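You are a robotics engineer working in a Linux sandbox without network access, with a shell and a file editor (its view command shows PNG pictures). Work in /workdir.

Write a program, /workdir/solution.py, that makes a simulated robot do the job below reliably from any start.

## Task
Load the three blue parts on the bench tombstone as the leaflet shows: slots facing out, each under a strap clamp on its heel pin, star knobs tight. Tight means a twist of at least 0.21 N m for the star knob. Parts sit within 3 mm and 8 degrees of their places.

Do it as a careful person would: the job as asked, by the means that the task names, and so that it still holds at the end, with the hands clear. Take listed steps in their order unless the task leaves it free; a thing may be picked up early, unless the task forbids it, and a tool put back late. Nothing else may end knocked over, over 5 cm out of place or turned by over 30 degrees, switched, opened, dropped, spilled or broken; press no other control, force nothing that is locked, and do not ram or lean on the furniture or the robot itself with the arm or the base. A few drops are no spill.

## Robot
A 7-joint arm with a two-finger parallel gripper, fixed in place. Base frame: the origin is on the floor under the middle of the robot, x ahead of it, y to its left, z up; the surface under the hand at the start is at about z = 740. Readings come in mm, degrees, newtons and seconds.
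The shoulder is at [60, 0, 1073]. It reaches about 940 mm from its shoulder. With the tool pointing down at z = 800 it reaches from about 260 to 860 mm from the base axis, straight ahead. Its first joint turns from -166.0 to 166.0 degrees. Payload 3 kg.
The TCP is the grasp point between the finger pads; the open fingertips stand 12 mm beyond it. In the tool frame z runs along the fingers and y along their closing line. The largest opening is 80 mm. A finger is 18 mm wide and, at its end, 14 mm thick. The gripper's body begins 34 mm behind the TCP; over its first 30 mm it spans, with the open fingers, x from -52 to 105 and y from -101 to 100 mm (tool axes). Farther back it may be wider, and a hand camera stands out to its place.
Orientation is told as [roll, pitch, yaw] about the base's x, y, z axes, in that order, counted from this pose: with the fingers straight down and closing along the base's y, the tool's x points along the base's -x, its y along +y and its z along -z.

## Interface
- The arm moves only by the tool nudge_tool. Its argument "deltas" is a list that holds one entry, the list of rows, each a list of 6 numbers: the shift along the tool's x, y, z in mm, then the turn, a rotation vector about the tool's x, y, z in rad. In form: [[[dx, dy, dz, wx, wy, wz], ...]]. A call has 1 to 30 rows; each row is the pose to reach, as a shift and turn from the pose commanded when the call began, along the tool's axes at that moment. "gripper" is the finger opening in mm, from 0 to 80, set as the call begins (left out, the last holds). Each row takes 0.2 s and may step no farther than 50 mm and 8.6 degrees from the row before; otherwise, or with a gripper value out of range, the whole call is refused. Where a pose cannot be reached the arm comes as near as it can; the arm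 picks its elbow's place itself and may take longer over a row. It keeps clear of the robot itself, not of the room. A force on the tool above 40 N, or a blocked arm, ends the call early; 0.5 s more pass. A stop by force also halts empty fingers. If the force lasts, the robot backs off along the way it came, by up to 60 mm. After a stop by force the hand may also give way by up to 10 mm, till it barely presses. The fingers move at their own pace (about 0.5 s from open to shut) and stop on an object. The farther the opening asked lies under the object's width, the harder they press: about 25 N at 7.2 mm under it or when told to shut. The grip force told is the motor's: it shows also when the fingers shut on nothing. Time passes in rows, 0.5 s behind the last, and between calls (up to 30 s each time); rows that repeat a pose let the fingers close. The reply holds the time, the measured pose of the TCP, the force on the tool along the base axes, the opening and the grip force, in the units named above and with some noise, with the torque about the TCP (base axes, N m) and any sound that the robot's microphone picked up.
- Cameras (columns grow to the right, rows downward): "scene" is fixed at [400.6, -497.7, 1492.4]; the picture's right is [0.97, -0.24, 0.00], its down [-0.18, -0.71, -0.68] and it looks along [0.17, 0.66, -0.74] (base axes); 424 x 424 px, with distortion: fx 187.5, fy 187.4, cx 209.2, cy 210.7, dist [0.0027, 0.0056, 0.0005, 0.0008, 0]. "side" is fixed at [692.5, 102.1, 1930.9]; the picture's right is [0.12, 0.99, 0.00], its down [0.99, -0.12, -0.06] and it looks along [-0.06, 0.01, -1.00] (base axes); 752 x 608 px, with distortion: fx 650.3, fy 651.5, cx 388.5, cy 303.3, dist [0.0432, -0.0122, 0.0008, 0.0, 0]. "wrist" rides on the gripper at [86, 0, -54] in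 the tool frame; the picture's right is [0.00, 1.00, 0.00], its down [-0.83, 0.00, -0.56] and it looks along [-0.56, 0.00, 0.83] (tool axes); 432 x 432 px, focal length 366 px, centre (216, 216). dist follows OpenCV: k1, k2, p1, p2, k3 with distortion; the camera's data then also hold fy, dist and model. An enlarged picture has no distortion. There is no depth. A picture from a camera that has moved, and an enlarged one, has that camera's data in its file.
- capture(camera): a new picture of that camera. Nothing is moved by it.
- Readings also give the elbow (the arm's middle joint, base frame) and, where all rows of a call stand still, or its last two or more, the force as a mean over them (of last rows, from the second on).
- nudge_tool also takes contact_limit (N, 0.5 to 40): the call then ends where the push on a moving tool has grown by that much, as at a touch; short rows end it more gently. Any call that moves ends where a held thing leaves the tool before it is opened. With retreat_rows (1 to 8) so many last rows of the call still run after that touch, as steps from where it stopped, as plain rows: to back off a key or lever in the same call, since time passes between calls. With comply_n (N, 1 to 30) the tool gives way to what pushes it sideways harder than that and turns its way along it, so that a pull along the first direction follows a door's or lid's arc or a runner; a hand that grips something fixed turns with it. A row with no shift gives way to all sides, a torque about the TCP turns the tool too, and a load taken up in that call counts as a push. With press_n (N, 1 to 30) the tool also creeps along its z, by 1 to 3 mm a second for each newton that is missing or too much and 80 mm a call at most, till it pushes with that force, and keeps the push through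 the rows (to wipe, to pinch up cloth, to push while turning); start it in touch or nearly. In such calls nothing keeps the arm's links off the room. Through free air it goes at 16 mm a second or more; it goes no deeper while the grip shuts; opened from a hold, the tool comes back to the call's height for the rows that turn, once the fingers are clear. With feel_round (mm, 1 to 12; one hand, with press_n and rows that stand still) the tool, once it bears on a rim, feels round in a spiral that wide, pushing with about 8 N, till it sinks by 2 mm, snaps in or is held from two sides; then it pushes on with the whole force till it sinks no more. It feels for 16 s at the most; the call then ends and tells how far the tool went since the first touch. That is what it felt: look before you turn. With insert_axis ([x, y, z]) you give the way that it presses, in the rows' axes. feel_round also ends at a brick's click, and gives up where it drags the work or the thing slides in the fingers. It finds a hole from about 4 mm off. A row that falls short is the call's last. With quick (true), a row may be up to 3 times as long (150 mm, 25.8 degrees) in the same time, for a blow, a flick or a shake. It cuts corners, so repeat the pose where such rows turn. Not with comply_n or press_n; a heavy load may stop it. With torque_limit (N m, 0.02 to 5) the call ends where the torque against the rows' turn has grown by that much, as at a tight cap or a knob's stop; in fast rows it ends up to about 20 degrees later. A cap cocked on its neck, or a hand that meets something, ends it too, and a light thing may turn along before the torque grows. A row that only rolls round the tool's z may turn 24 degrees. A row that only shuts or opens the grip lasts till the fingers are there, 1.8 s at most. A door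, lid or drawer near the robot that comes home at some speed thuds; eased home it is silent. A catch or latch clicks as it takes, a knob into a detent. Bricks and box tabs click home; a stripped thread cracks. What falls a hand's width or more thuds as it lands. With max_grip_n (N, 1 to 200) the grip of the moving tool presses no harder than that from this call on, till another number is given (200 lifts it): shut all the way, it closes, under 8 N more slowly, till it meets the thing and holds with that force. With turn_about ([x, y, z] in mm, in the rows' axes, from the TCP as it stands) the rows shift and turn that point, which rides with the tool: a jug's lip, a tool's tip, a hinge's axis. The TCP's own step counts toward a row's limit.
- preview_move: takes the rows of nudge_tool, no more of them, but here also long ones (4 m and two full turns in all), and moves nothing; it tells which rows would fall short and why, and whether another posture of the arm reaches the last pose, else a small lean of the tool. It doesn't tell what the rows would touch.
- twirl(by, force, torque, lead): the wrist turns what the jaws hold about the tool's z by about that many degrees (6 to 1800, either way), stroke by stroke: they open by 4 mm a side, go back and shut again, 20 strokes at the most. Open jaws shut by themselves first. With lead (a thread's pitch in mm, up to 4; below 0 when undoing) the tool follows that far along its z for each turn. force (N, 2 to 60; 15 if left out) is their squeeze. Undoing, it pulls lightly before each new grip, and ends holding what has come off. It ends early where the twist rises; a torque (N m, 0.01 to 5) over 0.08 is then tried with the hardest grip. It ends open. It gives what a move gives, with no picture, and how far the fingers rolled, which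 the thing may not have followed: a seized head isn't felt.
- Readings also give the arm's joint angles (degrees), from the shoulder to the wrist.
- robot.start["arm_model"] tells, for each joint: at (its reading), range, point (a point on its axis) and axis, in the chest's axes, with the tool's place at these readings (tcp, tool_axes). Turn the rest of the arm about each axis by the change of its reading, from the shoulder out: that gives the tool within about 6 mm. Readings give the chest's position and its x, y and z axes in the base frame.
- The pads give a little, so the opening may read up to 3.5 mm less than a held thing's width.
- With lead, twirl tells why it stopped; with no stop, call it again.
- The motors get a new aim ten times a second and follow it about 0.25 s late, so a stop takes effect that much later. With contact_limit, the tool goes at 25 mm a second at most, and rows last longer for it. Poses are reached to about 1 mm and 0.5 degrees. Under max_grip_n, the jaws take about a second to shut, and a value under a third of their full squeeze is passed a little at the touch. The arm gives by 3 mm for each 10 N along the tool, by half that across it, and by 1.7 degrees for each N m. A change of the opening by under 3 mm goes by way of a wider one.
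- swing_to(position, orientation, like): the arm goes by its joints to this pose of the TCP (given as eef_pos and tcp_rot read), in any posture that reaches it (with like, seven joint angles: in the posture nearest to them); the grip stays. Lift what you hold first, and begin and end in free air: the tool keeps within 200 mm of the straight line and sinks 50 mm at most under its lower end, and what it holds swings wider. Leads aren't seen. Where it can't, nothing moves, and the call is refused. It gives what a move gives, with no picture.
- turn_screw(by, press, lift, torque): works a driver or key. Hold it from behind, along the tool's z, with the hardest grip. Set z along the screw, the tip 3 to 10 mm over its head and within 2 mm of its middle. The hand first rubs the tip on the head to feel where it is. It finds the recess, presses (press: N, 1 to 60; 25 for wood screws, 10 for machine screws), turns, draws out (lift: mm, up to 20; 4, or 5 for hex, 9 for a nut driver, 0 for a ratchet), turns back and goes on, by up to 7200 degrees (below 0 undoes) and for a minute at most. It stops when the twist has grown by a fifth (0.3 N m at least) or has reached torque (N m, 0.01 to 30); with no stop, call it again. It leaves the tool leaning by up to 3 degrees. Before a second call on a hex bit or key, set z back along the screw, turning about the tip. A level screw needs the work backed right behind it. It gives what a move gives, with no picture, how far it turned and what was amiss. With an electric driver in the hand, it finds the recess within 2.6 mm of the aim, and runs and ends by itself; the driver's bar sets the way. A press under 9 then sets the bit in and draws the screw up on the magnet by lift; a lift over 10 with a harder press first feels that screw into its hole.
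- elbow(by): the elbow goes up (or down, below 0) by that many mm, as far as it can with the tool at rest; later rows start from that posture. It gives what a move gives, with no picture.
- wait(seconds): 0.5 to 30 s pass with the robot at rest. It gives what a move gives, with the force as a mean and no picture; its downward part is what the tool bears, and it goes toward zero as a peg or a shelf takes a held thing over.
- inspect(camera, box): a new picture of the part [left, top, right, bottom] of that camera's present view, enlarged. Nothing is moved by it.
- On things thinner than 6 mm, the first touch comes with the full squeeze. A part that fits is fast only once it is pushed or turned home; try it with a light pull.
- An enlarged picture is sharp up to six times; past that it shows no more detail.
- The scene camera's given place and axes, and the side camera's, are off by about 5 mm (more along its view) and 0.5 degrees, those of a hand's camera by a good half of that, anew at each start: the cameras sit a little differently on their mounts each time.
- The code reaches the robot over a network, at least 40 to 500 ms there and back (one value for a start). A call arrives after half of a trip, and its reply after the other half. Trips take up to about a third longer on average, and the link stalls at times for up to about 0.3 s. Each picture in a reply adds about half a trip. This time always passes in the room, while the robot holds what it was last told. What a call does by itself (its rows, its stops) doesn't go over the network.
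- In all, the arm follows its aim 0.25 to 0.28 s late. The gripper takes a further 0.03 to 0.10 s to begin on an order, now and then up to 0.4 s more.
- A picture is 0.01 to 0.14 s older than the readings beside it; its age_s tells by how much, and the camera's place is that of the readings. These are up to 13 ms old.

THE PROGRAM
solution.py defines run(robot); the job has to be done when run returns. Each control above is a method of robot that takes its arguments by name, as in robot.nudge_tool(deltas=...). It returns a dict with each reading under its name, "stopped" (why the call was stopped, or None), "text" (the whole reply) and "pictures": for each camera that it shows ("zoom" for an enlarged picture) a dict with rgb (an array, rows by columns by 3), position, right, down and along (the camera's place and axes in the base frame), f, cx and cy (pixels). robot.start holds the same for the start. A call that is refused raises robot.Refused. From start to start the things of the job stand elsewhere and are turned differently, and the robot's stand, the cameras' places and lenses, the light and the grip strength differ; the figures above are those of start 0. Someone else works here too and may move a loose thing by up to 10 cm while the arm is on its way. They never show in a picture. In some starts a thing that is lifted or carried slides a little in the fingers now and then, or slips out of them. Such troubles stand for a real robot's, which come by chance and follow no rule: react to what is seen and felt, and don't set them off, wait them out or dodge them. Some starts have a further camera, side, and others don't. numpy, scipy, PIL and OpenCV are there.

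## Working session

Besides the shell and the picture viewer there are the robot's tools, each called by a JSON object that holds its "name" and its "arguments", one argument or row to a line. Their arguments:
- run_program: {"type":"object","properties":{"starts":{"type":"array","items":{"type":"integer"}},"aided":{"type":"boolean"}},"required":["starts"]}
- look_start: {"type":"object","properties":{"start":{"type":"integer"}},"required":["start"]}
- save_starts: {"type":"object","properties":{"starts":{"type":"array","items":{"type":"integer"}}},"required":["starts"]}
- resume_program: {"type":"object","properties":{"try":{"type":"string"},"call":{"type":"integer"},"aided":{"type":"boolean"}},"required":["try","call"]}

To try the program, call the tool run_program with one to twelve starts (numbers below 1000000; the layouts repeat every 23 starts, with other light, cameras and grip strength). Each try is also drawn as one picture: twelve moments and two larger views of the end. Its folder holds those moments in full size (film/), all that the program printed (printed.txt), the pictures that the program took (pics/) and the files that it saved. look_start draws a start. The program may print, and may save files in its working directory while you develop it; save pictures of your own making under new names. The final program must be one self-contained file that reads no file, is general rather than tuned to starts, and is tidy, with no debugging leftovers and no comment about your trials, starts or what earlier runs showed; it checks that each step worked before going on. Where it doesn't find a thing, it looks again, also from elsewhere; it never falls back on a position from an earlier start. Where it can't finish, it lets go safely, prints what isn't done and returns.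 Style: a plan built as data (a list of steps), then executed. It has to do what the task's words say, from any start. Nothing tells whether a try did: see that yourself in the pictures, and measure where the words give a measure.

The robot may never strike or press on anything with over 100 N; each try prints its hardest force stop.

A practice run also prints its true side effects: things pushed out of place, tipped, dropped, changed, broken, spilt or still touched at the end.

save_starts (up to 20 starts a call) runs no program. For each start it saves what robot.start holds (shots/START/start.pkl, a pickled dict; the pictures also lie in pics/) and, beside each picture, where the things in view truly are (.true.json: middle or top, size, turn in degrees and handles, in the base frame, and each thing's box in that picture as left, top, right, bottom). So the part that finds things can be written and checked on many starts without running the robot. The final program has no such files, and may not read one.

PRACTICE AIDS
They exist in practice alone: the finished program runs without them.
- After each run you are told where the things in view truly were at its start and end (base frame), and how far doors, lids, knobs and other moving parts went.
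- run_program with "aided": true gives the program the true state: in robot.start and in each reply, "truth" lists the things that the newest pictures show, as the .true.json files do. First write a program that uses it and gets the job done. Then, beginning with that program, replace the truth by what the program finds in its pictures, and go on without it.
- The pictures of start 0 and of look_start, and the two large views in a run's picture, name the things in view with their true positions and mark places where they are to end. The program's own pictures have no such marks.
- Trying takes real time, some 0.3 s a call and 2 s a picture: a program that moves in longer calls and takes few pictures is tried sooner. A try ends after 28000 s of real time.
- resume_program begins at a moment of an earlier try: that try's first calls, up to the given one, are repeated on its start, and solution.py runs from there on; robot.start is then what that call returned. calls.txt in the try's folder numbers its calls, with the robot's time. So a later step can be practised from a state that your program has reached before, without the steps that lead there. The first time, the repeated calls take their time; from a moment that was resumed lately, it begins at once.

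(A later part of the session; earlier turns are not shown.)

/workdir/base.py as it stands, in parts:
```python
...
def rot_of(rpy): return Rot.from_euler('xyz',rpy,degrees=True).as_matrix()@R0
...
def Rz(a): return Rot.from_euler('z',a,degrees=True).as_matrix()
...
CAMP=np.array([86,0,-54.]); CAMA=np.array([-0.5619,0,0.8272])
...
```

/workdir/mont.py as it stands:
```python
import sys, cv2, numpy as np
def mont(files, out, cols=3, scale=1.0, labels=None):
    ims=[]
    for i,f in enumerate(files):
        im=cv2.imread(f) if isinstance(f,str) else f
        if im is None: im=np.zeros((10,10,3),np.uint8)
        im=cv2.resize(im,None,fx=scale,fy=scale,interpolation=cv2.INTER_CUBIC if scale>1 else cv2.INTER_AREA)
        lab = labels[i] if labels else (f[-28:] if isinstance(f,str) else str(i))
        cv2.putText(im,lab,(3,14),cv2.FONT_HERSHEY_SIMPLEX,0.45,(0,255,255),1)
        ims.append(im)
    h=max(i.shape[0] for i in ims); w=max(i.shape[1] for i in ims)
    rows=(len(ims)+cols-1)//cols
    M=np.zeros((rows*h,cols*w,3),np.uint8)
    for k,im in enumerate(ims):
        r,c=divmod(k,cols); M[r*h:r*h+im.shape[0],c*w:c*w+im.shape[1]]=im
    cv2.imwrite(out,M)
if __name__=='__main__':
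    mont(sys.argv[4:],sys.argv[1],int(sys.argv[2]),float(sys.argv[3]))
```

{"name": "run_program", "arguments": {
  "starts": [1]
}}

```text
start 1: the program ran to its end; ended at 58 s after 41 calls; force stops 6, the hardest at 44 N; side effects: none; picture: runs/006_start1/film.png
truly, at the start (base frame, mm): blue part middle [879.0, 345.0, 792.0], turned 102.0 degrees; heel pin middle [850.0, -321.0, 757.0], turned 117.0 degrees; strap clamp middle [490.0, -83.0, 748.0], turned 6.0 degrees; blue part middle [616.0, 387.0, 804.0], turned -31.0 degrees; heel pin middle [600.0, -103.0, 757.0], turned -148.0 degrees; strap clamp middle [753.0, -315.0, 748.0], turned 7.0 degrees; blue part middle [707.0, 449.0, 804.0], turned 122.0 degrees; heel pin middle [539.0, 29.0, 757.0], turned -158.0 degrees; strap clamp middle [648.0, -216.0, 748.0], turned -116.0 degrees; star knob middle [744.0, -229.0, 750.0], turned -24.0 degrees; star knob middle [816.0, 96.0, 750.0], turned -130.0 degrees; star knob middle [567.0, -346.0, 750.0], turned -49.0 degrees
truly, at the end (base frame, mm): blue part middle [879.0, 345.0, 792.0], turned 102.0 degrees; heel pin middle [850.0, -321.0, 757.0], turned 117.0 degrees; strap clamp middle [490.0, -83.0, 748.0], turned 6.0 degrees; blue part middle [616.0, 387.0, 804.0], turned -31.0 degrees; heel pin middle [600.0, -103.0, 757.0], turned -148.0 degrees; strap clamp middle [753.0, -315.0, 748.0], turned 7.0 degrees; blue part middle [707.0, 449.0, 804.0], turned 122.0 degrees; heel pin middle [539.0, 29.0, 757.0], turned -158.0 degrees; strap clamp middle [648.0, -216.0, 748.0], turned -116.0 degrees; star knob middle [744.0, -229.0, 750.0], turned -24.0 degrees; star knob middle [816.0, 96.0, 750.0], turned -130.0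 degrees; star knob middle [567.0, -346.0, 750.0], turned -49.0 degrees; leaflet middle [1001.0, -30.0, 873.0], turned -88.0 degrees
  67.7] [ -0.2   5.2 -10.2] [14, 42, 4, 89, -6, 24, 7] [ 0.2 -1.1 -0.3] [-1.6, 4.8, 0.0] stopped in row 2: the force on the tool passed its limit at 44 N (the readings are from after the stop); the commanded pose is now the measured one
small 42.0 [  2.8 -73.2  46. ] [-0.4  4.1 -6.4] [16, 46, 5, 86, -7, 21, 6] [ 0.3 -0.6  0.4] [-0.9, -0.7, 4.6] stopped in row 3: the force on the tool passed its limit at 40 N (the readings are from after the stop); the commanded pose is now the measured one
up 43.6 [-0.1 -0.7  0.9] [0.4 0.1 0.1] [20, 49, 6, 81, -9, 20, 6] [-0.2 -0.3 -0.7] [-0.1, -0.6, 0.2] None
[  8.  14.   0. 111.  -0.  55. -82.] 7.579122514774402e-16
swing 46.5 [ 0.  -0.2  0.6] [ 0.   0.  -0.1] [5, 14, 3, 111, -1, 55, -82] [ 0.2 -0.5  0.1] [0.1, 0.1, 0.0] None
wait 47.6 [0.  0.1 0.1] [-0.1  0.  -0.1] [5, 14, 3, 111, -1, 55, -82] [ 0.   0.  -0.5] [0.4, -0.2, -0.5] None
wait 50.3 [0.  0.1 0.2] [-0.1  0.  -0.1] [5, 14, 3, 111, -1, 55, -82] [0.1 0.  0.5] [0.4, 0.4, 0.5] None
corr 51.2 [0.  0.1 0.2] [-0.1  0.  -0.1] [5, 14, 3, 111, -1, 55, -82] [0.1 0.  0.5] [-0.2, 0.2, 0.3] None
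corr 52.0 [0.  0.1 0.2] [-0.1  0.  -0.1] [5, 14, 3, 111, -1, 55, -82] [0.1 0.  0.5] [0.3, -0.5, -0.4] None
down 53.0 [-0.5 -0.2  1. ] [ 0.3 -0.1  0.4] [5, 18, 3, 114, -1, 47, -82] [-0.2  0.3 -0.6] [0.1, -0.4, 0.5] None
wait 54.6 [-0.4 -0.6  0.8] [ 0.3 -0.1  0.3] [5, 18, 3, 114, -1, 47, -82] [-0.3  0.7 -0.4] [-0.1, 0.1, -0.2] None
corr 55.5 [ 0.5  0.4 -0.1] [0.  0.1 0. ] [5, 19, 3, 114, -1, 48, -82] [ 0.6 -0.6  0.6] [0.4, -0.2, -0.1] None
small 56.3 [-0.6 -0.5 -0.2] [0.1 0.1 0. ] [5, 19, 3, 114, -1, 48, -82] [ 0.2 -0.9  0.3] [-0.7, 0.7, 0.2] None
up 58.0 [-0.6  0.8 -0.8] [0.1 0.1 0. ] [5, 14, 3, 111, -1, 55, -82] [ 0.1 -0.5  0.5] [-0.1, -0.6, 0.8] None
clock: 46.5
eef_pos: [660.0, 79.8, 1000.6]
tcp_rot: [0.0, 0.0, 89.9]
ft_force: [0.1, 0.1, 0.0]
wrist_torque: [-0.04, 0.0, 0.01]
gripper_width: 80.1
finger_force: 0.0
joint angles: [5.1, 13.8, 2.6, 111.2, -0.8, 55.0, -81.8]
elbow: [213.8, 14.6, 1358.9]
chest position: [0.0, -0.1, 1073.0]
chest axes: [[1.0, 0.0, 0.0], [0.0, 1.0, 0.0], [0.0, 0.0, 1.0]]
stops so far: 6, the hardest at 44 N
{'stopped': None, 'text': "would fall short: row 2 (row 2: the arm would meet the robot's body; short by 537.0 mm and 0.0 degrees; another posture of the arm reaches the last pose)", 'would fall short': "row 2 (row 2: the arm would meet the robot's body; short by 537.0 mm and 0.0 degrees; another posture of the arm reaches the last pose)", 'pictures': {}}
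```

```bash
cd /workdir; head -32 runs/006_start1/printed.txt | cut -c1-220; python3 mont.py v/a.png 4 1 runs/006_start1/film/0[3-9]*.png runs/006_start1/film/10*
```

```text
[  8.   4.   0. 124.  -0.  51.   8.] 3.789561257387201e-16
swing 2.1 [0.  0.2 0.1] [0. 0. 0.] [4, 4, 4, 124, 0, 52, 9] [-0.1 -1.  -0.5] [0.4, 0.3, 0.1] None
wait 3.2 [0.  0.2 0. ] [0. 0. 0.] [4, 4, 4, 124, 0, 52, 9] [-0.2 -0.1 -0.4] [-0.1, 0.0, 0.8] None
wait 5.9 [0.  0.1 0.1] [0. 0. 0.] [4, 4, 4, 124, 0, 52, 9] [-0.2  0.  -0.5] [0.3, 0.2, -0.2] None
corr 6.7 [0.  0.1 0.1] [0. 0. 0.] [4, 4, 4, 124, 0, 52, 9] [-0.2  0.  -0.5] [0.0, 1.0, 0.3] None
corr 7.6 [0.  0.1 0. ] [0. 0. 0.] [4, 4, 4, 124, 0, 52, 9] [-0.2  0.  -0.4] [0.1, 0.5, 0.9] None
down 8.6 [ 1.1 -1.5 -0.7] [0. 0. 0.] [4, 10, 4, 127, -1, 43, 9] [-0.4 -0.  -0.3] [-0.8, -0.8, 0.1] None
wait 10.2 [ 0.9 -1.5 -0.8] [0. 0. 0.] [4, 10, 4, 127, -1, 43, 9] [-0.2 -0.  -0.2] [-0.8, 0.4, 0.4] None
corr 11.0 [-0.6  1.2  0.3] [0. 0. 0.] [5, 10, 4, 127, -1, 43, 9] [ 0.1 -0.   0.1] [-0.3, -0.2, -0.1] None
small 11.9 [-0.1 -0.6  0.2] [0. 0. 0.] [4, 10, 4, 127, -1, 43, 9] [-0.4 -0.1 -0.2] [0.1, -0.4, 0.3] None
up 13.4 [ 0.4  1.1 -0.5] [0. 0. 0.] [4, 4, 4, 124, 0, 52, 9] [-0.1  0.2  0.7] [0.4, -0.2, -0.2] None
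[-46.  11.   0. 124.  -0.  45.  54.] 7.579122514774402e-16
swing 16.5 [0.1 0.8 0.2] [-0.1  0.  -0. ] [-44, 11, -2, 124, 0, 45, 54] [-0.1 -0.3 -0.2] [-0.3, 0.2, -0.6] None
wait 17.7 [0.1 0.8 0.3] [-0.1  0.  -0. ] [-44, 11, -2, 124, 0, 45, 54] [-0.1 -0.3 -0.3] [0.1, -0.1, -0.8] None
wait 20.3 [0.1 0.8 0.3] [-0.1  0.  -0. ] [-44, 11, -2, 124, 0, 45, 54] [-0.1 -0.3 -0.3] [0.6, 0.5, -1.2] None
corr 21.9 [ 0.7 -0.4  0.3] [-0.1  0.  -0. ] [-44, 11, -2, 124, 0, 45, 54] [ 0.3 -0.1 -0.2] [0.1, 0.1, 0.9] None
corr 22.7 [-0.8 -0.9 -0.9] [-0.1  0.  -0. ] [-44, 11, -2, 124, 0, 45, 54] [ 0.1 -0.5  0.8] [0.0, 0.0, 0.3] None
down 23.8 [0.6 0.3 0.9] [ 0.4 -0.2 -0. ] [-44, 17, -2, 125, 1, 38, 53] [ 0.3 -0.1  0.6] [-0.6, 1.5, -1.0] None
wait 25.4 [0.6 0.4 0.9] [ 0.3 -0.1  0.1] [-44, 17, -2, 125, 1, 38, 53] [ 0.2 -0.3  0.6] [-0.4, -0.5, 0.3] None
corr 26.3 [ 0.  -0.4 -0.3] [ 0.3 -0.1 -0. ] [-44, 17, -2, 125, 1, 38, 53] [-0.1  0.  -0. ] [-0.2, 0.1, 0.1] None
small 27.1 [-0.5  1.1  0.2] [-0.2  0.2 -0. ] [-44, 17, -2, 126, 1, 38, 54] [ 0.2 -0.2 -0.1] [-0.9, 0.1, 0.3] None
up 28.5 [-0.9  0.  -1.3] [-0.1  0.2  0.1] [-43, 11, -3, 124, 0, 45, 54] [-0.4 -0.2 -0.4] [0.6, -0.7, 1.0] None
[25. 49. -0. 81. -0. 20.  1.] 1.5158245029548805e-15
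swing 30.9 [  22.1 -243.1   16.3] [  3.   10.  -29.1] [8, 40, 0, 90, -1, 28, 14] [-0.4 -0.6  0.3] [0.7, -1.2, -0.8] the force on the tool passed its limit at 40 N (the readings are from after the stop); the commanded pos
wait 32.0 [  21.5 -244.3   17. ] [  3.2   9.5 -29.1] [8, 40, 0, 91, -1, 28, 14] [ 0.4 -0.8  0.4] [-0.3, 0.3, 1.0] None
wait 34.6 [  21.5 -244.4   17. ] [  3.2   9.5 -29.1] [8, 40, 0, 91, -1, 28, 14] [ 0.4 -0.7  0.4] [-0.1, 1.6, 1.0] None
corr 36.1 [  11.  -135.6    9.2] [  1.5   5.8 -16.2] [14, 42, 3, 90, -4, 23, 11] [-0.2  0.6  0.3] [0.0, -0.4, 0.0] stopped in row 5: the force on the tool passed its limit at 40 N (the readings are from after the stop); 
corr 37.1 [   8.4 -123.5    9.6] [  1.1   5.5 -13.9] [14, 42, 4, 90, -5, 23, 10] [-0.7  0.5 -1. ] [0.5, -0.1, 0.7] stopped in row 2: the force on the tool passed its limit at 40 N (the readings are from after the stop); 
down 38.1 [   6.4 -116.7   69.1] [  0.6   5.8 -11.5] [13, 42, 5, 89, -5, 24, 7] [0.1 0.9 0.2] [-5.3, -0.4, 3.3] stopped in row 2: the force on the tool passed its limit at 40 N (the readings are from after the stop); the
wait 39.9 [   6.5 -116.7   69.5] [  0.6   5.5 -11.5] [13, 42, 4, 90, -5, 23, 8] [0.4 0.1 0.4] [-4.8, -1.5, 3.7] None
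corr 40.8 [   5.7 -110.1   67.7] [ -0.2   5.2 -10.2] [14, 42, 4, 89, -6, 24, 7] [ 0.2 -1.1 -0.3] [-1.6, 4.8, 0.0] stopped in row 2: the force on the tool passed its limit at 44 N (the readings are from after the stop); t
small 42.0 [  2.8 -73.2  46. ] [-0.4  4.1 -6.4] [16, 46, 5, 86, -7, 21, 6] [ 0.3 -0.6  0.4] [-0.9, -0.7, 4.6] stopped in row 3: the force on the tool passed its limit at 40 N (the readings are from after the stop); the c
```

View /workdir/v/a.png

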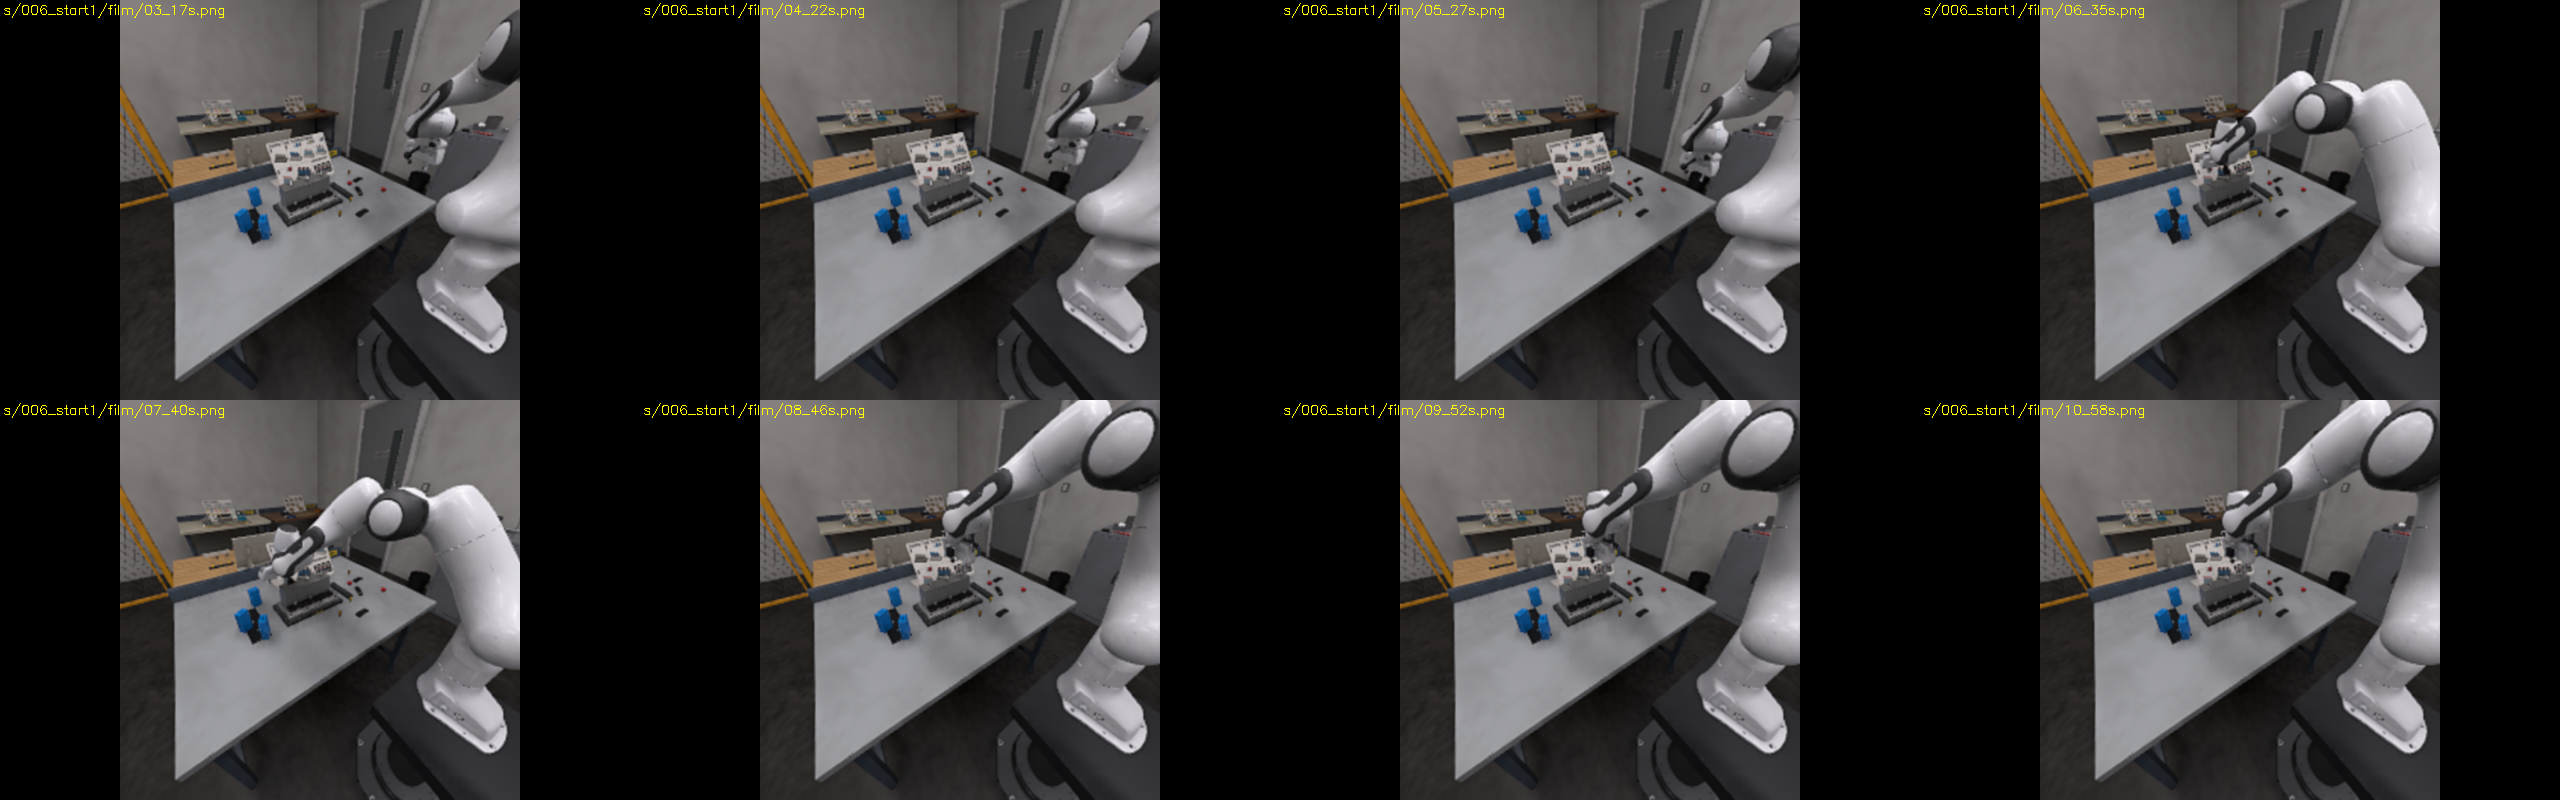

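```bash
cd /workdir
cat > tools.py <<'E'
import numpy as np, cv2, pickle
def proj(p,X):
    d=np.asarray(X,float)-p['position']; z=d@p['along']
    return np.stack([p['cx']+p['f']*(d@p['right'])/z, p['cy']+p['f']*(d@p['down'])/z],-1)
def ray(p,uv):
    d=p['along']+p['right']*(uv[0]-p['cx'])/p['f']+p['down']*(uv[1]-p['cy'])/p['f']; return d/np.linalg.norm(d)
def tri(ps,uvs):
    A=np.zeros((3,3));b=np.zeros(3)
    for p,uv in zip(ps,uvs):
        d=ray(p,uv);M=np.eye(3)-np.outer(d,d);A+=M;b+=M@p['position']
    return np.linalg.solve(A,b)
def ortho(p,O,U,V,ur,vr,s):
    u,v=np.meshgrid(np.arange(ur[0],ur[1],1/s),np.arange(vr[0],vr[1],1/s))
    X=np.array(O)+u[...,None]*np.array(U)+v[...,None]*np.array(V)
    m=proj(p,X).astype(np.float32)-0.5
    return cv2.remap(p['rgb'],m[...,0],m[...,1],cv2.INTER_CUBIC)
def grid(im,ur,vr,s,step=20):
    im=im.copy()
    for u in range(int(np.ceil(ur[0]/step))*step,int(ur[1]),step):
        x=int((u-ur[0])*s); cv2.line(im,(x,0),(x,8),(255,255,0),1); cv2.putText(im,str(u),(x-10,20),0,0.35,(255,255,0),1)
    for v in range(int(np.ceil(vr[0]/step))*step,int(vr[1]),step):
        y=int((v-vr[0])*s); cv2.line(im,(0,y),(8,y),(255,255,0),1); cv2.putText(im,str(v),(10,y+4),0,0.35,(255,255,0),1)
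    return im
E
python3 - <<'E'
import pickle,cv2
from mont import mont
D=pickle.load(open('runs/005_start0/data.pkl','rb'))
ims=[d['pic']['rgb'][:,:,::-1].copy() for d in D]
mont([ims[i] for i in (1,14,3,10)],'v/a.png',2,2)
E
```

```text
(no output)
```

View /workdir/v/a.png

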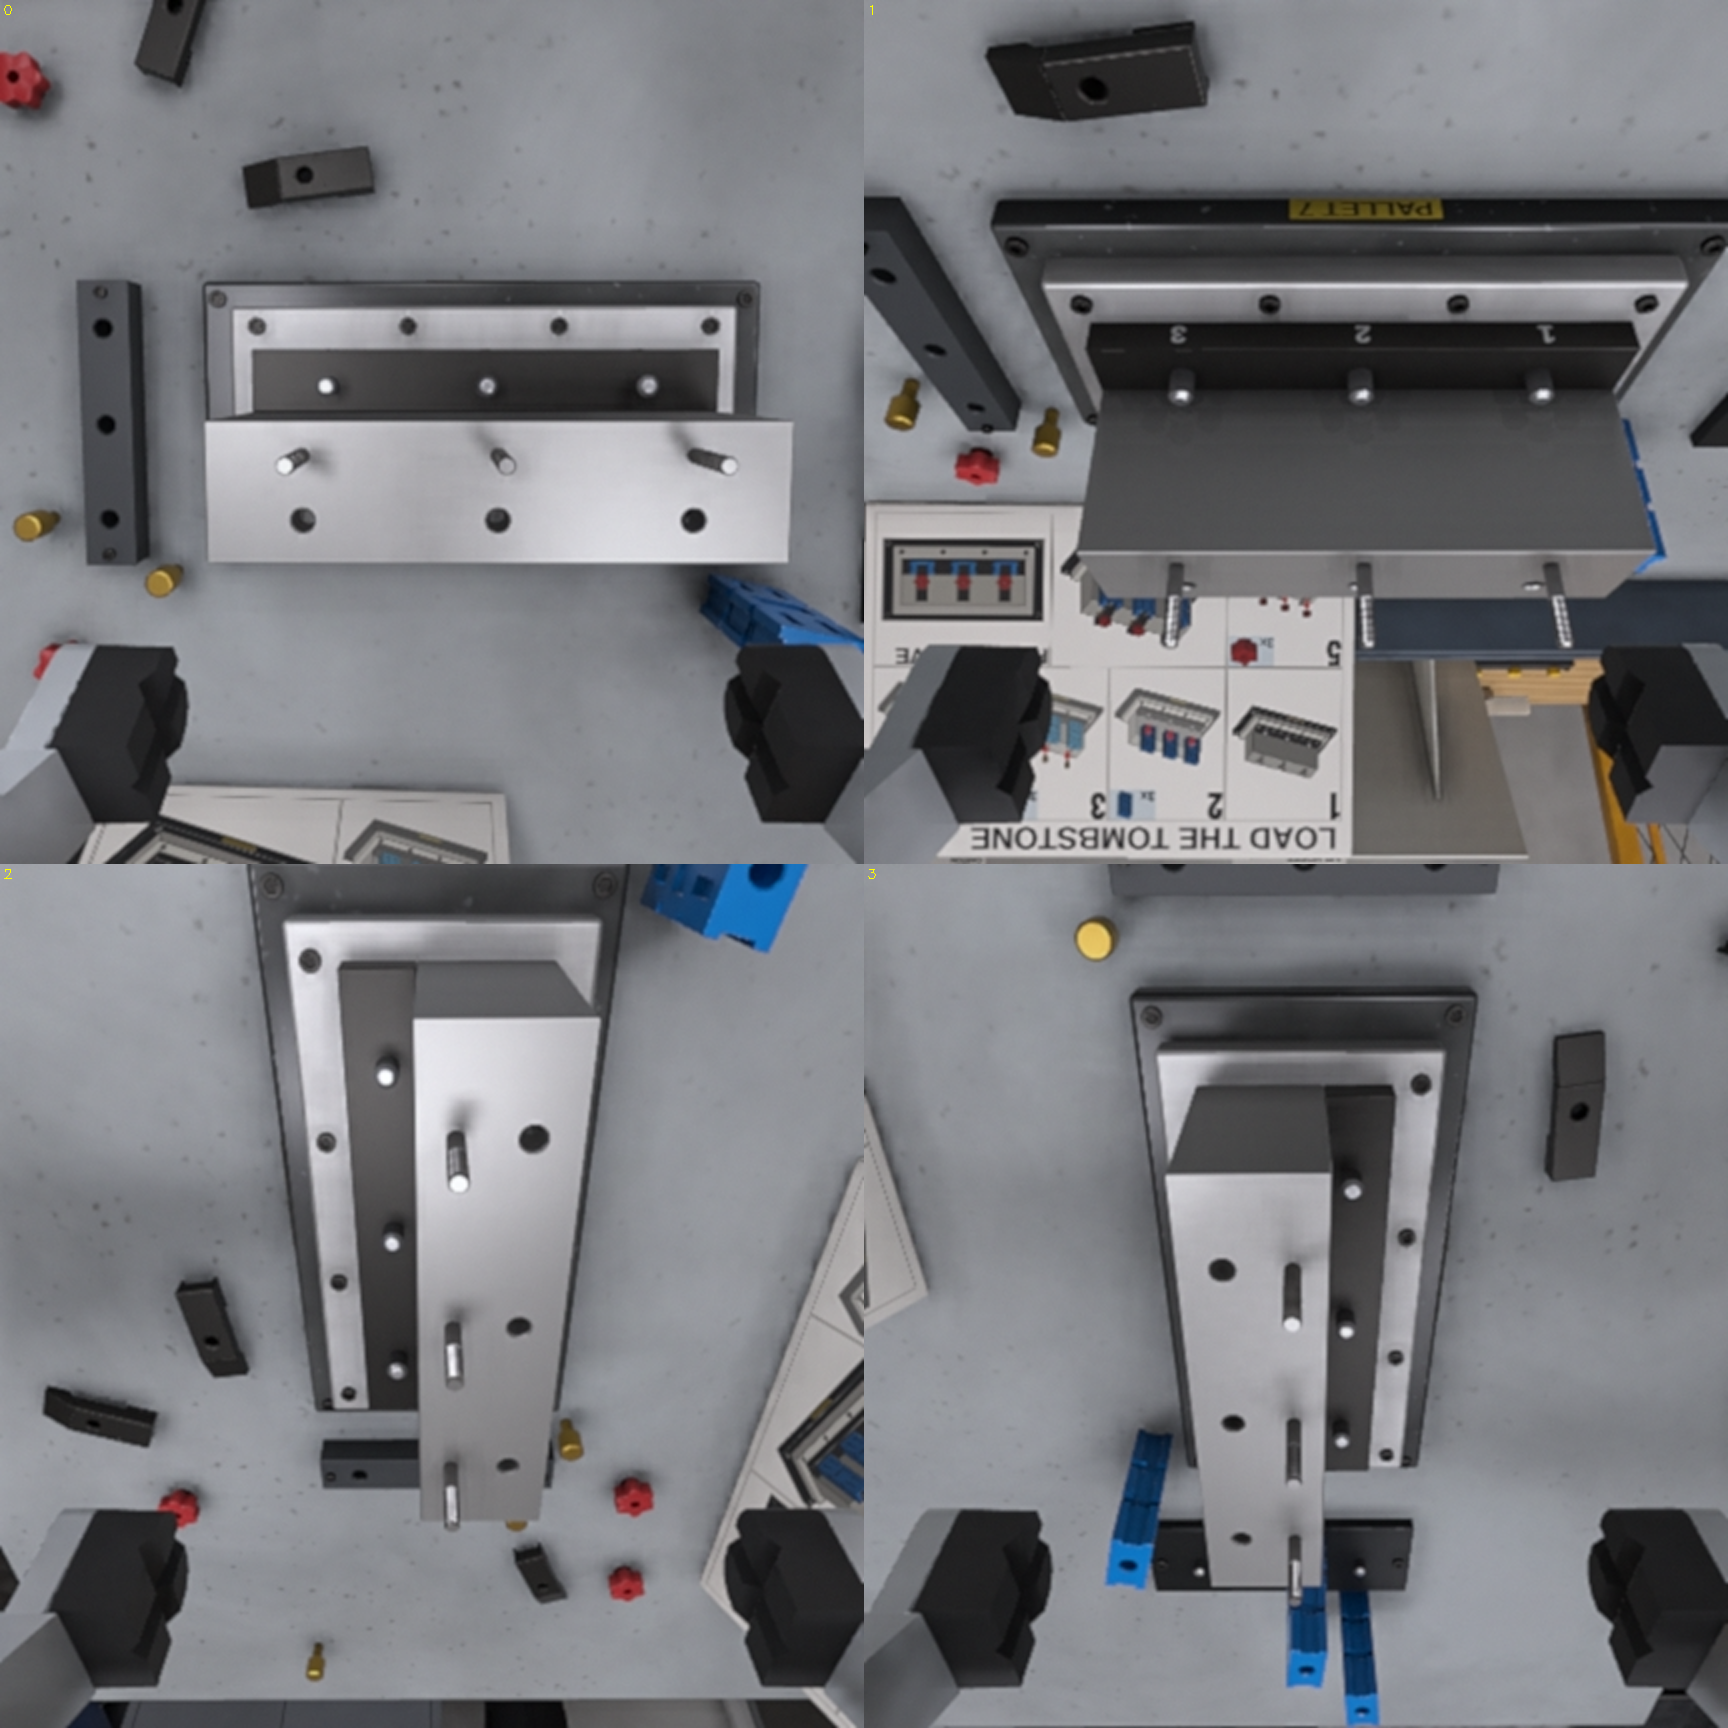

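```bash
cd /workdir; cat > ba0.py <<'E'
from tools import *
from scipy.optimize import least_squares
from scipy.spatial.transform import Rotation as Rot
D=pickle.load(open('runs/005_start0/data.pkl','rb'))
V=[D[i]['pic'] for i in (1,14,3,10)]; off=[(0,0),(864,0),(0,864),(864,864)]
obs={
'hole3':{0:(303,520),2:(507,1465),3:(1222,1270)},'hole2':{0:(497.5,520),2:(518.5,1326.5),3:(1233,1422.5)},'hole1':{0:(693.5,520),2:(534,1138.5),3:(1241,1538.5)},
'stud3':{0:(285,465),1:(1171,643),3:(1292,1324),2:(452,1526)},'stud1':{0:(729,465),1:(1567,643),2:(459,1183)},
'dow3':{0:(326,386),1:(1181,395),2:(397,1371),3:(1353,1190)},'dow2':{0:(487,386),1:(1361,395),2:(392,1243),3:(1346,1331)},'dow1':{0:(648,385),1:(1543,395),2:(386,1076),3:(1342,1441)},
'topF3':{0:(205.5,421),1:(1078,551),2:(421,1519),3:(1331,1172)},'topF1':{0:(793,422),1:(1656,551),2:(414,1019),3:(1321,1586)},
'topB3':{0:(209,561),1:(1113,596),2:(540,1520),3:(1167,1175)},'topB1':{0:(788,562),1:(1608,597),2:(600,1017),3:(1212,1585)},
'led3':{0:(252,350),1:(1087,350),3:(1395,1097),2:(368,1408)},'led1':{0:(719,350),1:(1638,349),2:(339,968),3:(1369,1470)},
'pl3':{0:(233,309),1:(1043,285),3:(1445,1051),2:(336,1408)},'pl1':{0:(736,308),1:(1688,283),2:(285,923)},
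'plB3':{3:(1158,1050)},
'pal3':{0:(203,283),1:(992,225),3:(1477,996),2:(317,1410)},'pal1':{0:(760,282),3:(1417,1466)},
'scr3':{0:(257,326),1:(1081,305),2:(348.5,1393.5),3:(1421,1084)},'scr1':{0:(710,326),1:(1646,304),2:(310,960.5),3:(1386,1454.5)},
'scr2':{0:(408,326),1:(1269,305),2:(339,1282),3:(1406.5,1237)},
'ps3':{0:(217,299),1:(1016,247),3:(1456,1016)},'ps1':{0:(745,299),1:(1713,246),2:(272,885)},
'barh':{0:(102,328),1:(882,275),2:(360,1474)},'barc':{0:(77,281),2:(321,1486)},
}
obs={k:{i:(np.array(uv)-off[i])/2 for i,uv in o.items()} for k,o in obs.items() if len(o)>1}
def fix(p,h):
    R=np.array([p['right'],p['down'],p['along']]).T; R2=R@Rot.from_rotvec(np.radians(h[3:6])).as_matrix()
    return dict(p,position=p['position']+R@h[:3],right=R2[:,0],down=R2[:,1],along=R2[:,2])
def pts(h):
    W=[fix(p,h) for p in V]
    return W,{k:tri([W[i] for i in o],list(o.values())) for k,o in obs.items()}
def res(h):
    W,X=pts(h)
    return np.concatenate([proj(W[i],X[k])-uv for k,o in obs.items() for i,uv in o.items()]+[h[:3]/10,h[3:]/1])
print(np.sqrt(np.mean(res(np.zeros(6))**2)))
r=least_squares(res,np.zeros(6),loss='soft_l1',f_scale=0.5); print(r.x.round(2),np.sqrt(np.mean(r.fun**2)))
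for k,x in pts(r.x)[1].items(): print(k,x.round(1))
E
python3 ba0.py
```

```text
2.2906332223298937
[-2.15 -1.25 -2.13 -0.23 -0.25  0.3 ] 0.32947964718469164
hole3 [696.5  19.9 886.7]
hole2 [696.9 109.6 886.7]
hole1 [697.4 199.3 887.2]
stud3 [666.5  20.  924.9]
stud1 [667.4 199.4 925.4]
dow3 [635.8  20.  810.4]
dow2 [636.3 109.8 811. ]
dow1 [636.5 199.7 811.2]
topF3 [650.8 -24.3 885.7]
topF1 [652.3 243.4 887.5]
topB3 [716.  -23.6 886.3]
topB1 [717.1 243.6 887.3]
led3 [615.3 -23.7 797. ]
led1 [616.6 243.4 797.3]
pl3 [590.  -40.2 778.3]
pl1 [591.4 260.2 778.7]
pal3 [572.3 -62.4 757.6]
pal1 [573.1 283.7 757.1]
scr3 [600.6 -24.8 781.3]
scr1 [602.  244.3 781.9]
scr2 [601.2  65.  781.5]
ps3 [582.4 -53.6 761.9]
ps1 [584.4 273.3 761.7]
barh [ 600.3 -125.4  761.7]
barc [ 569.7 -141.1  759.2]
```

```bash
cd /workdir; python3 - <<'E'
from base import *
D=pickle.load(open('runs/005_start0/data.pkl','rb'))
for d in D[:27:2]:
    p=d['pic']; R=rot_of(d['rot']); C=np.array([p['right'],p['down'],p['along']]).T
    C0=np.array([[0,1,0],[-0.8272,0,-0.5619],[-0.5619,0,0.8272]]).T
    print(d['rot'],(R.T@(p['position']-d['eef'])).round(1), (p['position']-d['eef']-R@CAMP).round(1), np.degrees(Rot.from_matrix(R.T@C@C0.T).as_rotvec()).round(2),p['age_s'])
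E
```

```text
[0.0, 0.0, 0.0] [ 84.9  -0.9 -53.6] [ 1.1 -0.9 -0.4] [-0.08  0.    0.03] 0.049
[0.1, 10.1, -44.8] [ 84.7  -0.1 -53.9] [ 0.8 -1.  -0.3] [-0.05  0.03  0.01] 0.048
[0.3, 30.1, -89.6] [ 84.9   0.9 -54.5] [ 0.9 -1.2 -0.1] [0.04 0.07 0.03] 0.042
[-0.1, 20.2, -60.0] [ 84.6   0.3 -54.2] [ 1.  -1.  -0.3] [-0.02  0.09  0.05] 0.042
[0.1, 14.8, -0.1] [ 85.3  -1.  -54.1] [ 0.7 -1.  -0.1] [-0.09  0.03  0.  ] 0.031
[0.1, 0.1, 89.9] [ 87.1  -1.2 -54. ] [ 1.2 -1.1 -0. ] [-0.07 -0.11 -0.  ] 0.026
[0.2, 20.1, 130.0] [ 87.4  -0.5 -53.2] [ 1.4 -0.9 -0.3] [ 0.04 -0.12  0.02] 0.021
[0.0, -24.9, 0.1] [ 85.1  -0.8 -53.4] [ 1.  -0.8 -0.2] [-0.07  0.    0.06] 0.027
[-0.1, 24.2, -0.1] [ 85.2  -1.1 -54.5] [ 0.9 -1.1  0.1] [-0.11  0.04 -0.01] 0.023
[-0.1, -0.6, -0.2] [ 85.4  -0.8 -53.6] [ 0.6 -0.8 -0.4] [-0.03 -0.04 -0.01] 0.028
[2.3, -27.6, 39.0] [ 86.3  -1.2 -53.8] [ 0.6 -1.  -0.4] [ 0.01 -0.03  0.06] 0.028
[0.0, 3.3, 0.1] [ 84.8  -1.1 -53.8] [ 1.1 -1.1 -0.3] [-0.09 -0.02  0.03] 0.022
[-0.1, 37.1, 0.0] [ 85.2  -0.9 -54.4] [ 0.9 -0.9 -0.1] [-0.03 -0.04 -0.07] 0.029
[-0.1, -34.8, 0.1] [ 85.5  -0.8 -52.9] [ 1.  -0.8 -0.6] [-0.08 -0.04  0.06] 0.043
```

```bash
cd /workdir
cat > ba1.py <<'E'
from tools import *
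from base import *
from scipy.optimize import least_squares
from scipy.ndimage import map_coordinates, gaussian_filter
D=pickle.load(open('runs/005_start0/data.pkl','rb'))
V=[d['pic'] for d in D[:17]]
G=[gaussian_filter(p['rgb'].astype(float).mean(2),0.6) for p in V]
# fixture frame: origin on table under middle of block's front face; x to the back
P0=dict(X=651.8,Y=109.8,Z=740,yaw=-0.3,hx=-2.15,hy=-1.25,hz=-2.13,rx=-.23,ry=-.25,rz=.3,wx=0,wy=0,wz=0,fs=0,
 top=147,depth=65,half=134,pitch=90,holex=45,holer=6,ledx=-36,ledz=57,plx=-61,plb=90,plh=150,plz=38,pax=-79,pab=108,pah=173.5,paz=18,
 scx=-50.5,scy=135,scz=41.5,scr=5,bx0=-82,bx1=118,by0=-251,by1=-219,bz=20,rx0=-80,rx1=140,ry0=235,ry1=325,rkz=12,studx=15,studz=186,studr=4,dowx=-15,dowz=71,dowr=5)
def fix(p,P):
    R=np.array([p['right'],p['down'],p['along']]).T
    R2=Rot.from_rotvec(np.radians([P['wx'],P['wy'],P['wz']])).as_matrix()@R@Rot.from_rotvec(np.radians([P['rx'],P['ry'],P['rz']])).as_matrix()
    return dict(p,position=p['position']+R@[P['hx'],P['hy'],P['hz']],right=R2[:,0],down=R2[:,1],along=R2[:,2],f=p['f']*(1+P['fs']/100))
def model(P):
    E=[]
    def line(a,b,n,name):
        a=np.array(a,float);b=np.array(b,float);t=(np.arange(n)+.5)/n;t=.04+.92*t
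        E.append((a+t[:,None]*(b-a),np.tile((b-a)/np.linalg.norm(b-a),(n,1)),name))
    def rect(x0,x1,y0,y1,z,name,n=20):
        line([x0,y0,z],[x0,y1,z],n,name);line([x1,y0,z],[x1,y1,z],n,name);line([x0,y0,z],[x1,y0,z],n//2,name);line([x0,y1,z],[x1,y1,z],n//2,name)
    def circ(c,r,name,n=12):
        t=np.arange(n)*2*np.pi/n;E.append((np.array(c)+r*np.c_[np.cos(t),np.sin(t),0*t],np.c_[-np.sin(t),np.cos(t),0*t],name))
    rect(0,P['depth'],-P['half'],P['half'],P['top'],'top')
    rect(P['plx'],P['plb'],-P['plh'],P['plh'],P['plz'],'plate')
    rect(P['pax'],P['pab'],-P['pah'],P['pah'],P['paz'],'pallet')
    rect(P['bx0'],P['bx1'],P['by0'],P['by1'],P['bz'],'bar',10)
    line([P['ledx'],-P['half'],P['ledz']],[P['ledx'],P['half'],P['ledz']],20,'ledge')
    for k in(-1,0,1):
        circ([P['holex'],k*P['pitch'],P['top']],P['holer'],'hole')
    for k in(-1,-1/3,1/3,1): circ([P['scx'],k*P['scy'],P['scz']],P['scr'],'screw')
    return E
def world(P,X): return X@Rz(P['yaw']).T+[P['X'],P['Y'],P['Z']]
def hidden(P,cam,X):
    c=(cam-[P['X'],P['Y'],P['Z']])@Rz(P['yaw']); out=np.zeros(len(X),bool)
    for lo,hi in [([0,-P['half'],0],[P['depth'],P['half'],P['top']]),([P['ledx'],-P['half'],0],[0,P['half'],P['ledz']]),([P['plx'],-P['plh'],0],[P['plb'],P['plh'],P['plz']])]:
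        d=c-X;t0=(np.array(lo)+.3-X)/d;t1=(np.array(hi)-.3-X)/d
        a=np.minimum(t0,t1).max(1);b=np.maximum(t0,t1).min(1);out|=(a<b)&(b>0)
    return out
def measure(P,L):
    E=model(P);X=np.vstack([e[0] for e in E]);T=np.vstack([e[1] for e in E]);N=np.concatenate([[e[2]]*len(e[0]) for e in E]);M=[]
    for p,g in zip(V,G):
        q=fix(p,P);u=proj(q,world(P,X));t=proj(q,world(P,X+T*.1))-u;t/=np.linalg.norm(t,axis=1)[:,None];n=np.c_[t[:,1],-t[:,0]]
        ok=~hidden(P,q['position'],X)&(u.min(1)>5)&(u.max(1)<427)&~((u[:,1]>315)&(np.abs(u[:,0]-216)>115))
        s=np.arange(-L-.5,L+.51,.25);S=u[:,None]+s[None,:,None]*n[:,None]-.5
        pr=map_coordinates(g,[S[...,1],S[...,0]],order=3,mode='nearest');d=np.abs(pr[:,2:]-pr[:,:-2]);k=d[:,1:-1].argmax(1)+1;i=np.arange(len(k))
        a,b,c=d[i,k-1],d[i,k],d[i,k+1];off=s[k+1]+.25*.5*(a-c)/np.minimum(a-2*b+c,-1e-6)
        ok&=(b>5)&(k>1)&(k<d.shape[1]-2)
        M.append((ok,(u+n*off[:,None])[ok],n[ok]))
    return M,N
def res(P,M):
    X=world(P,np.vstack([e[0] for e in model(P)]))
    return [((proj(fix(p,P),X[ok])-u)*n).sum(1) for p,(ok,u,n) in zip(V,M)]
def solve(P,free,Ls):
    for L in Ls:
        M,N=measure(P,L)
        f=lambda x:np.concatenate(res(dict(P,**dict(zip(free,x))),M)+[(x-[P[k] for k in free])*.02])
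        r=least_squares(f,[P[k] for k in free],loss='cauchy',f_scale=.3);P=dict(P,**dict(zip(free,r.x)))
    R=res(P,M);names=np.concatenate([N[m[0]] for m in M]);A=np.concatenate(R)
    print({k:(round(float(np.median(np.abs(A[names==k]))),2),int((names==k).sum())) for k in set(names)}, 'cost',r.cost)
    print([round(float(np.median(np.abs(x))),2) for x in R])
    return P
if __name__=='__main__':
    dims='top depth half pitch holex holer ledx ledz plx plb plh plz pax pab pah paz scx scy scz scr bx0 bx1 by0 by1 bz'.split()
    he='X Y yaw hx hy hz rx ry rz'.split()
    P=solve(P0,he+dims,[6,4,3,2,1.5]);print({k:round(float(P[k]),2) for k in he+dims})
    P2=solve(P,he+dims+['wx','wy','wz','fs'],[1.5,1.5]);print({k:round(float(P2[k]),2) for k in he+dims+['wx','wy','wz','fs']})
    pickle.dump(P,open('P0.pkl','wb'))
    from mont import mont
    ims=[]
    for i in (1,3,10,14,15,16):
        im=cv2.resize(V[i]['rgb'][:,:,::-1],None,fx=1.4,fy=1.4,interpolation=cv2.INTER_CUBIC);q=fix(V[i],P)
        X=np.vstack([e[0] for e in model(P)]);X=X[~hidden(P,q['position'],X)]
        for u in proj(q,world(P,X)): cv2.circle(im,tuple((u*1.4*16-8).astype(int)),12,(0,0,255),-1,cv2.LINE_AA,4)
        ims.append(im)
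    mont(ims,'v/a.png',3,1)
E
python3 ba1.py
```

```text
{np.str_('hole'): (0.18, 494), np.str_('top'): (0.22, 806), np.str_('bar'): (0.16, 352), np.str_('ledge'): (0.21, 261), np.str_('pallet'): (0.16, 452), np.str_('plate'): (0.33, 497), np.str_('screw'): (0.18, 728)} cost 101.08875690297518
[0.22, 0.22, 0.17, 0.19, 0.17, 0.2, 0.19, 0.2, 0.19, 0.18, 0.23, 0.19, 0.14, 0.18, 0.48, 0.47, 0.2]
{'X': 651.16, 'Y': 109.51, 'yaw': 0.03, 'hx': -2.97, 'hy': -1.15, 'hz': -3.18, 'rx': -0.18, 'ry': -0.16, 'rz': 0.04, 'top': 146.95, 'depth': 65.68, 'half': 134.41, 'pitch': 90.04, 'holex': 45.84, 'holer': 5.68, 'ledx': -37.2, 'ledz': 47.45, 'plx': -61.3, 'plb': 89.66, 'plh': 150.94, 'plz': 38.0, 'pax': -80.33, 'pab': 109.26, 'pah': 174.88, 'paz': 15.98, 'scx': -50.22, 'scy': 135.03, 'scz': 40.89, 'scr': 5.3, 'bx0': -80.58, 'bx1': 99.98, 'by0': -251.47, 'by1': -219.57, 'bz': 21.14}
{np.str_('hole'): (0.17, 490), np.str_('top'): (0.2, 804), np.str_('bar'): (0.15, 352), np.str_('ledge'): (0.19, 257), np.str_('pallet'): (0.14, 449), np.str_('plate'): (0.3, 497), np.str_('screw'): (0.19, 731)} cost 95.67998812673413
[0.22, 0.2, 0.16, 0.2, 0.16, 0.16, 0.21, 0.2, 0.21, 0.16, 0.2, 0.19, 0.15, 0.19, 0.44, 0.48, 0.14]
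{'X': 650.94, 'Y': 108.86, 'yaw': 0.03, 'hx': -3.19, 'hy': -1.12, 'hz': -3.06, 'rx': -0.18, 'ry': -0.14, 'rz': 0.08, 'top': 146.85, 'depth': 65.63, 'half': 134.39, 'pitch': 90.0, 'holex': 45.8, 'holer': 5.67, 'ledx': -37.27, 'ledz': 47.43, 'plx': -61.35, 'plb': 89.71, 'plh': 150.9, 'plz': 37.89, 'pax': -80.42, 'pab': 109.15, 'pah': 174.85, 'paz': 15.86, 'scx': -50.29, 'scy': 134.98, 'scz': 40.81, 'scr': 5.3, 'bx0': -80.71, 'bx1': 99.67, 'by0': -251.43, 'by1': -219.54, 'bz': 21.48, 'wx': -0.1, 'wy': 0.04, 'wz': 0.02, 'fs': 0.01}
```

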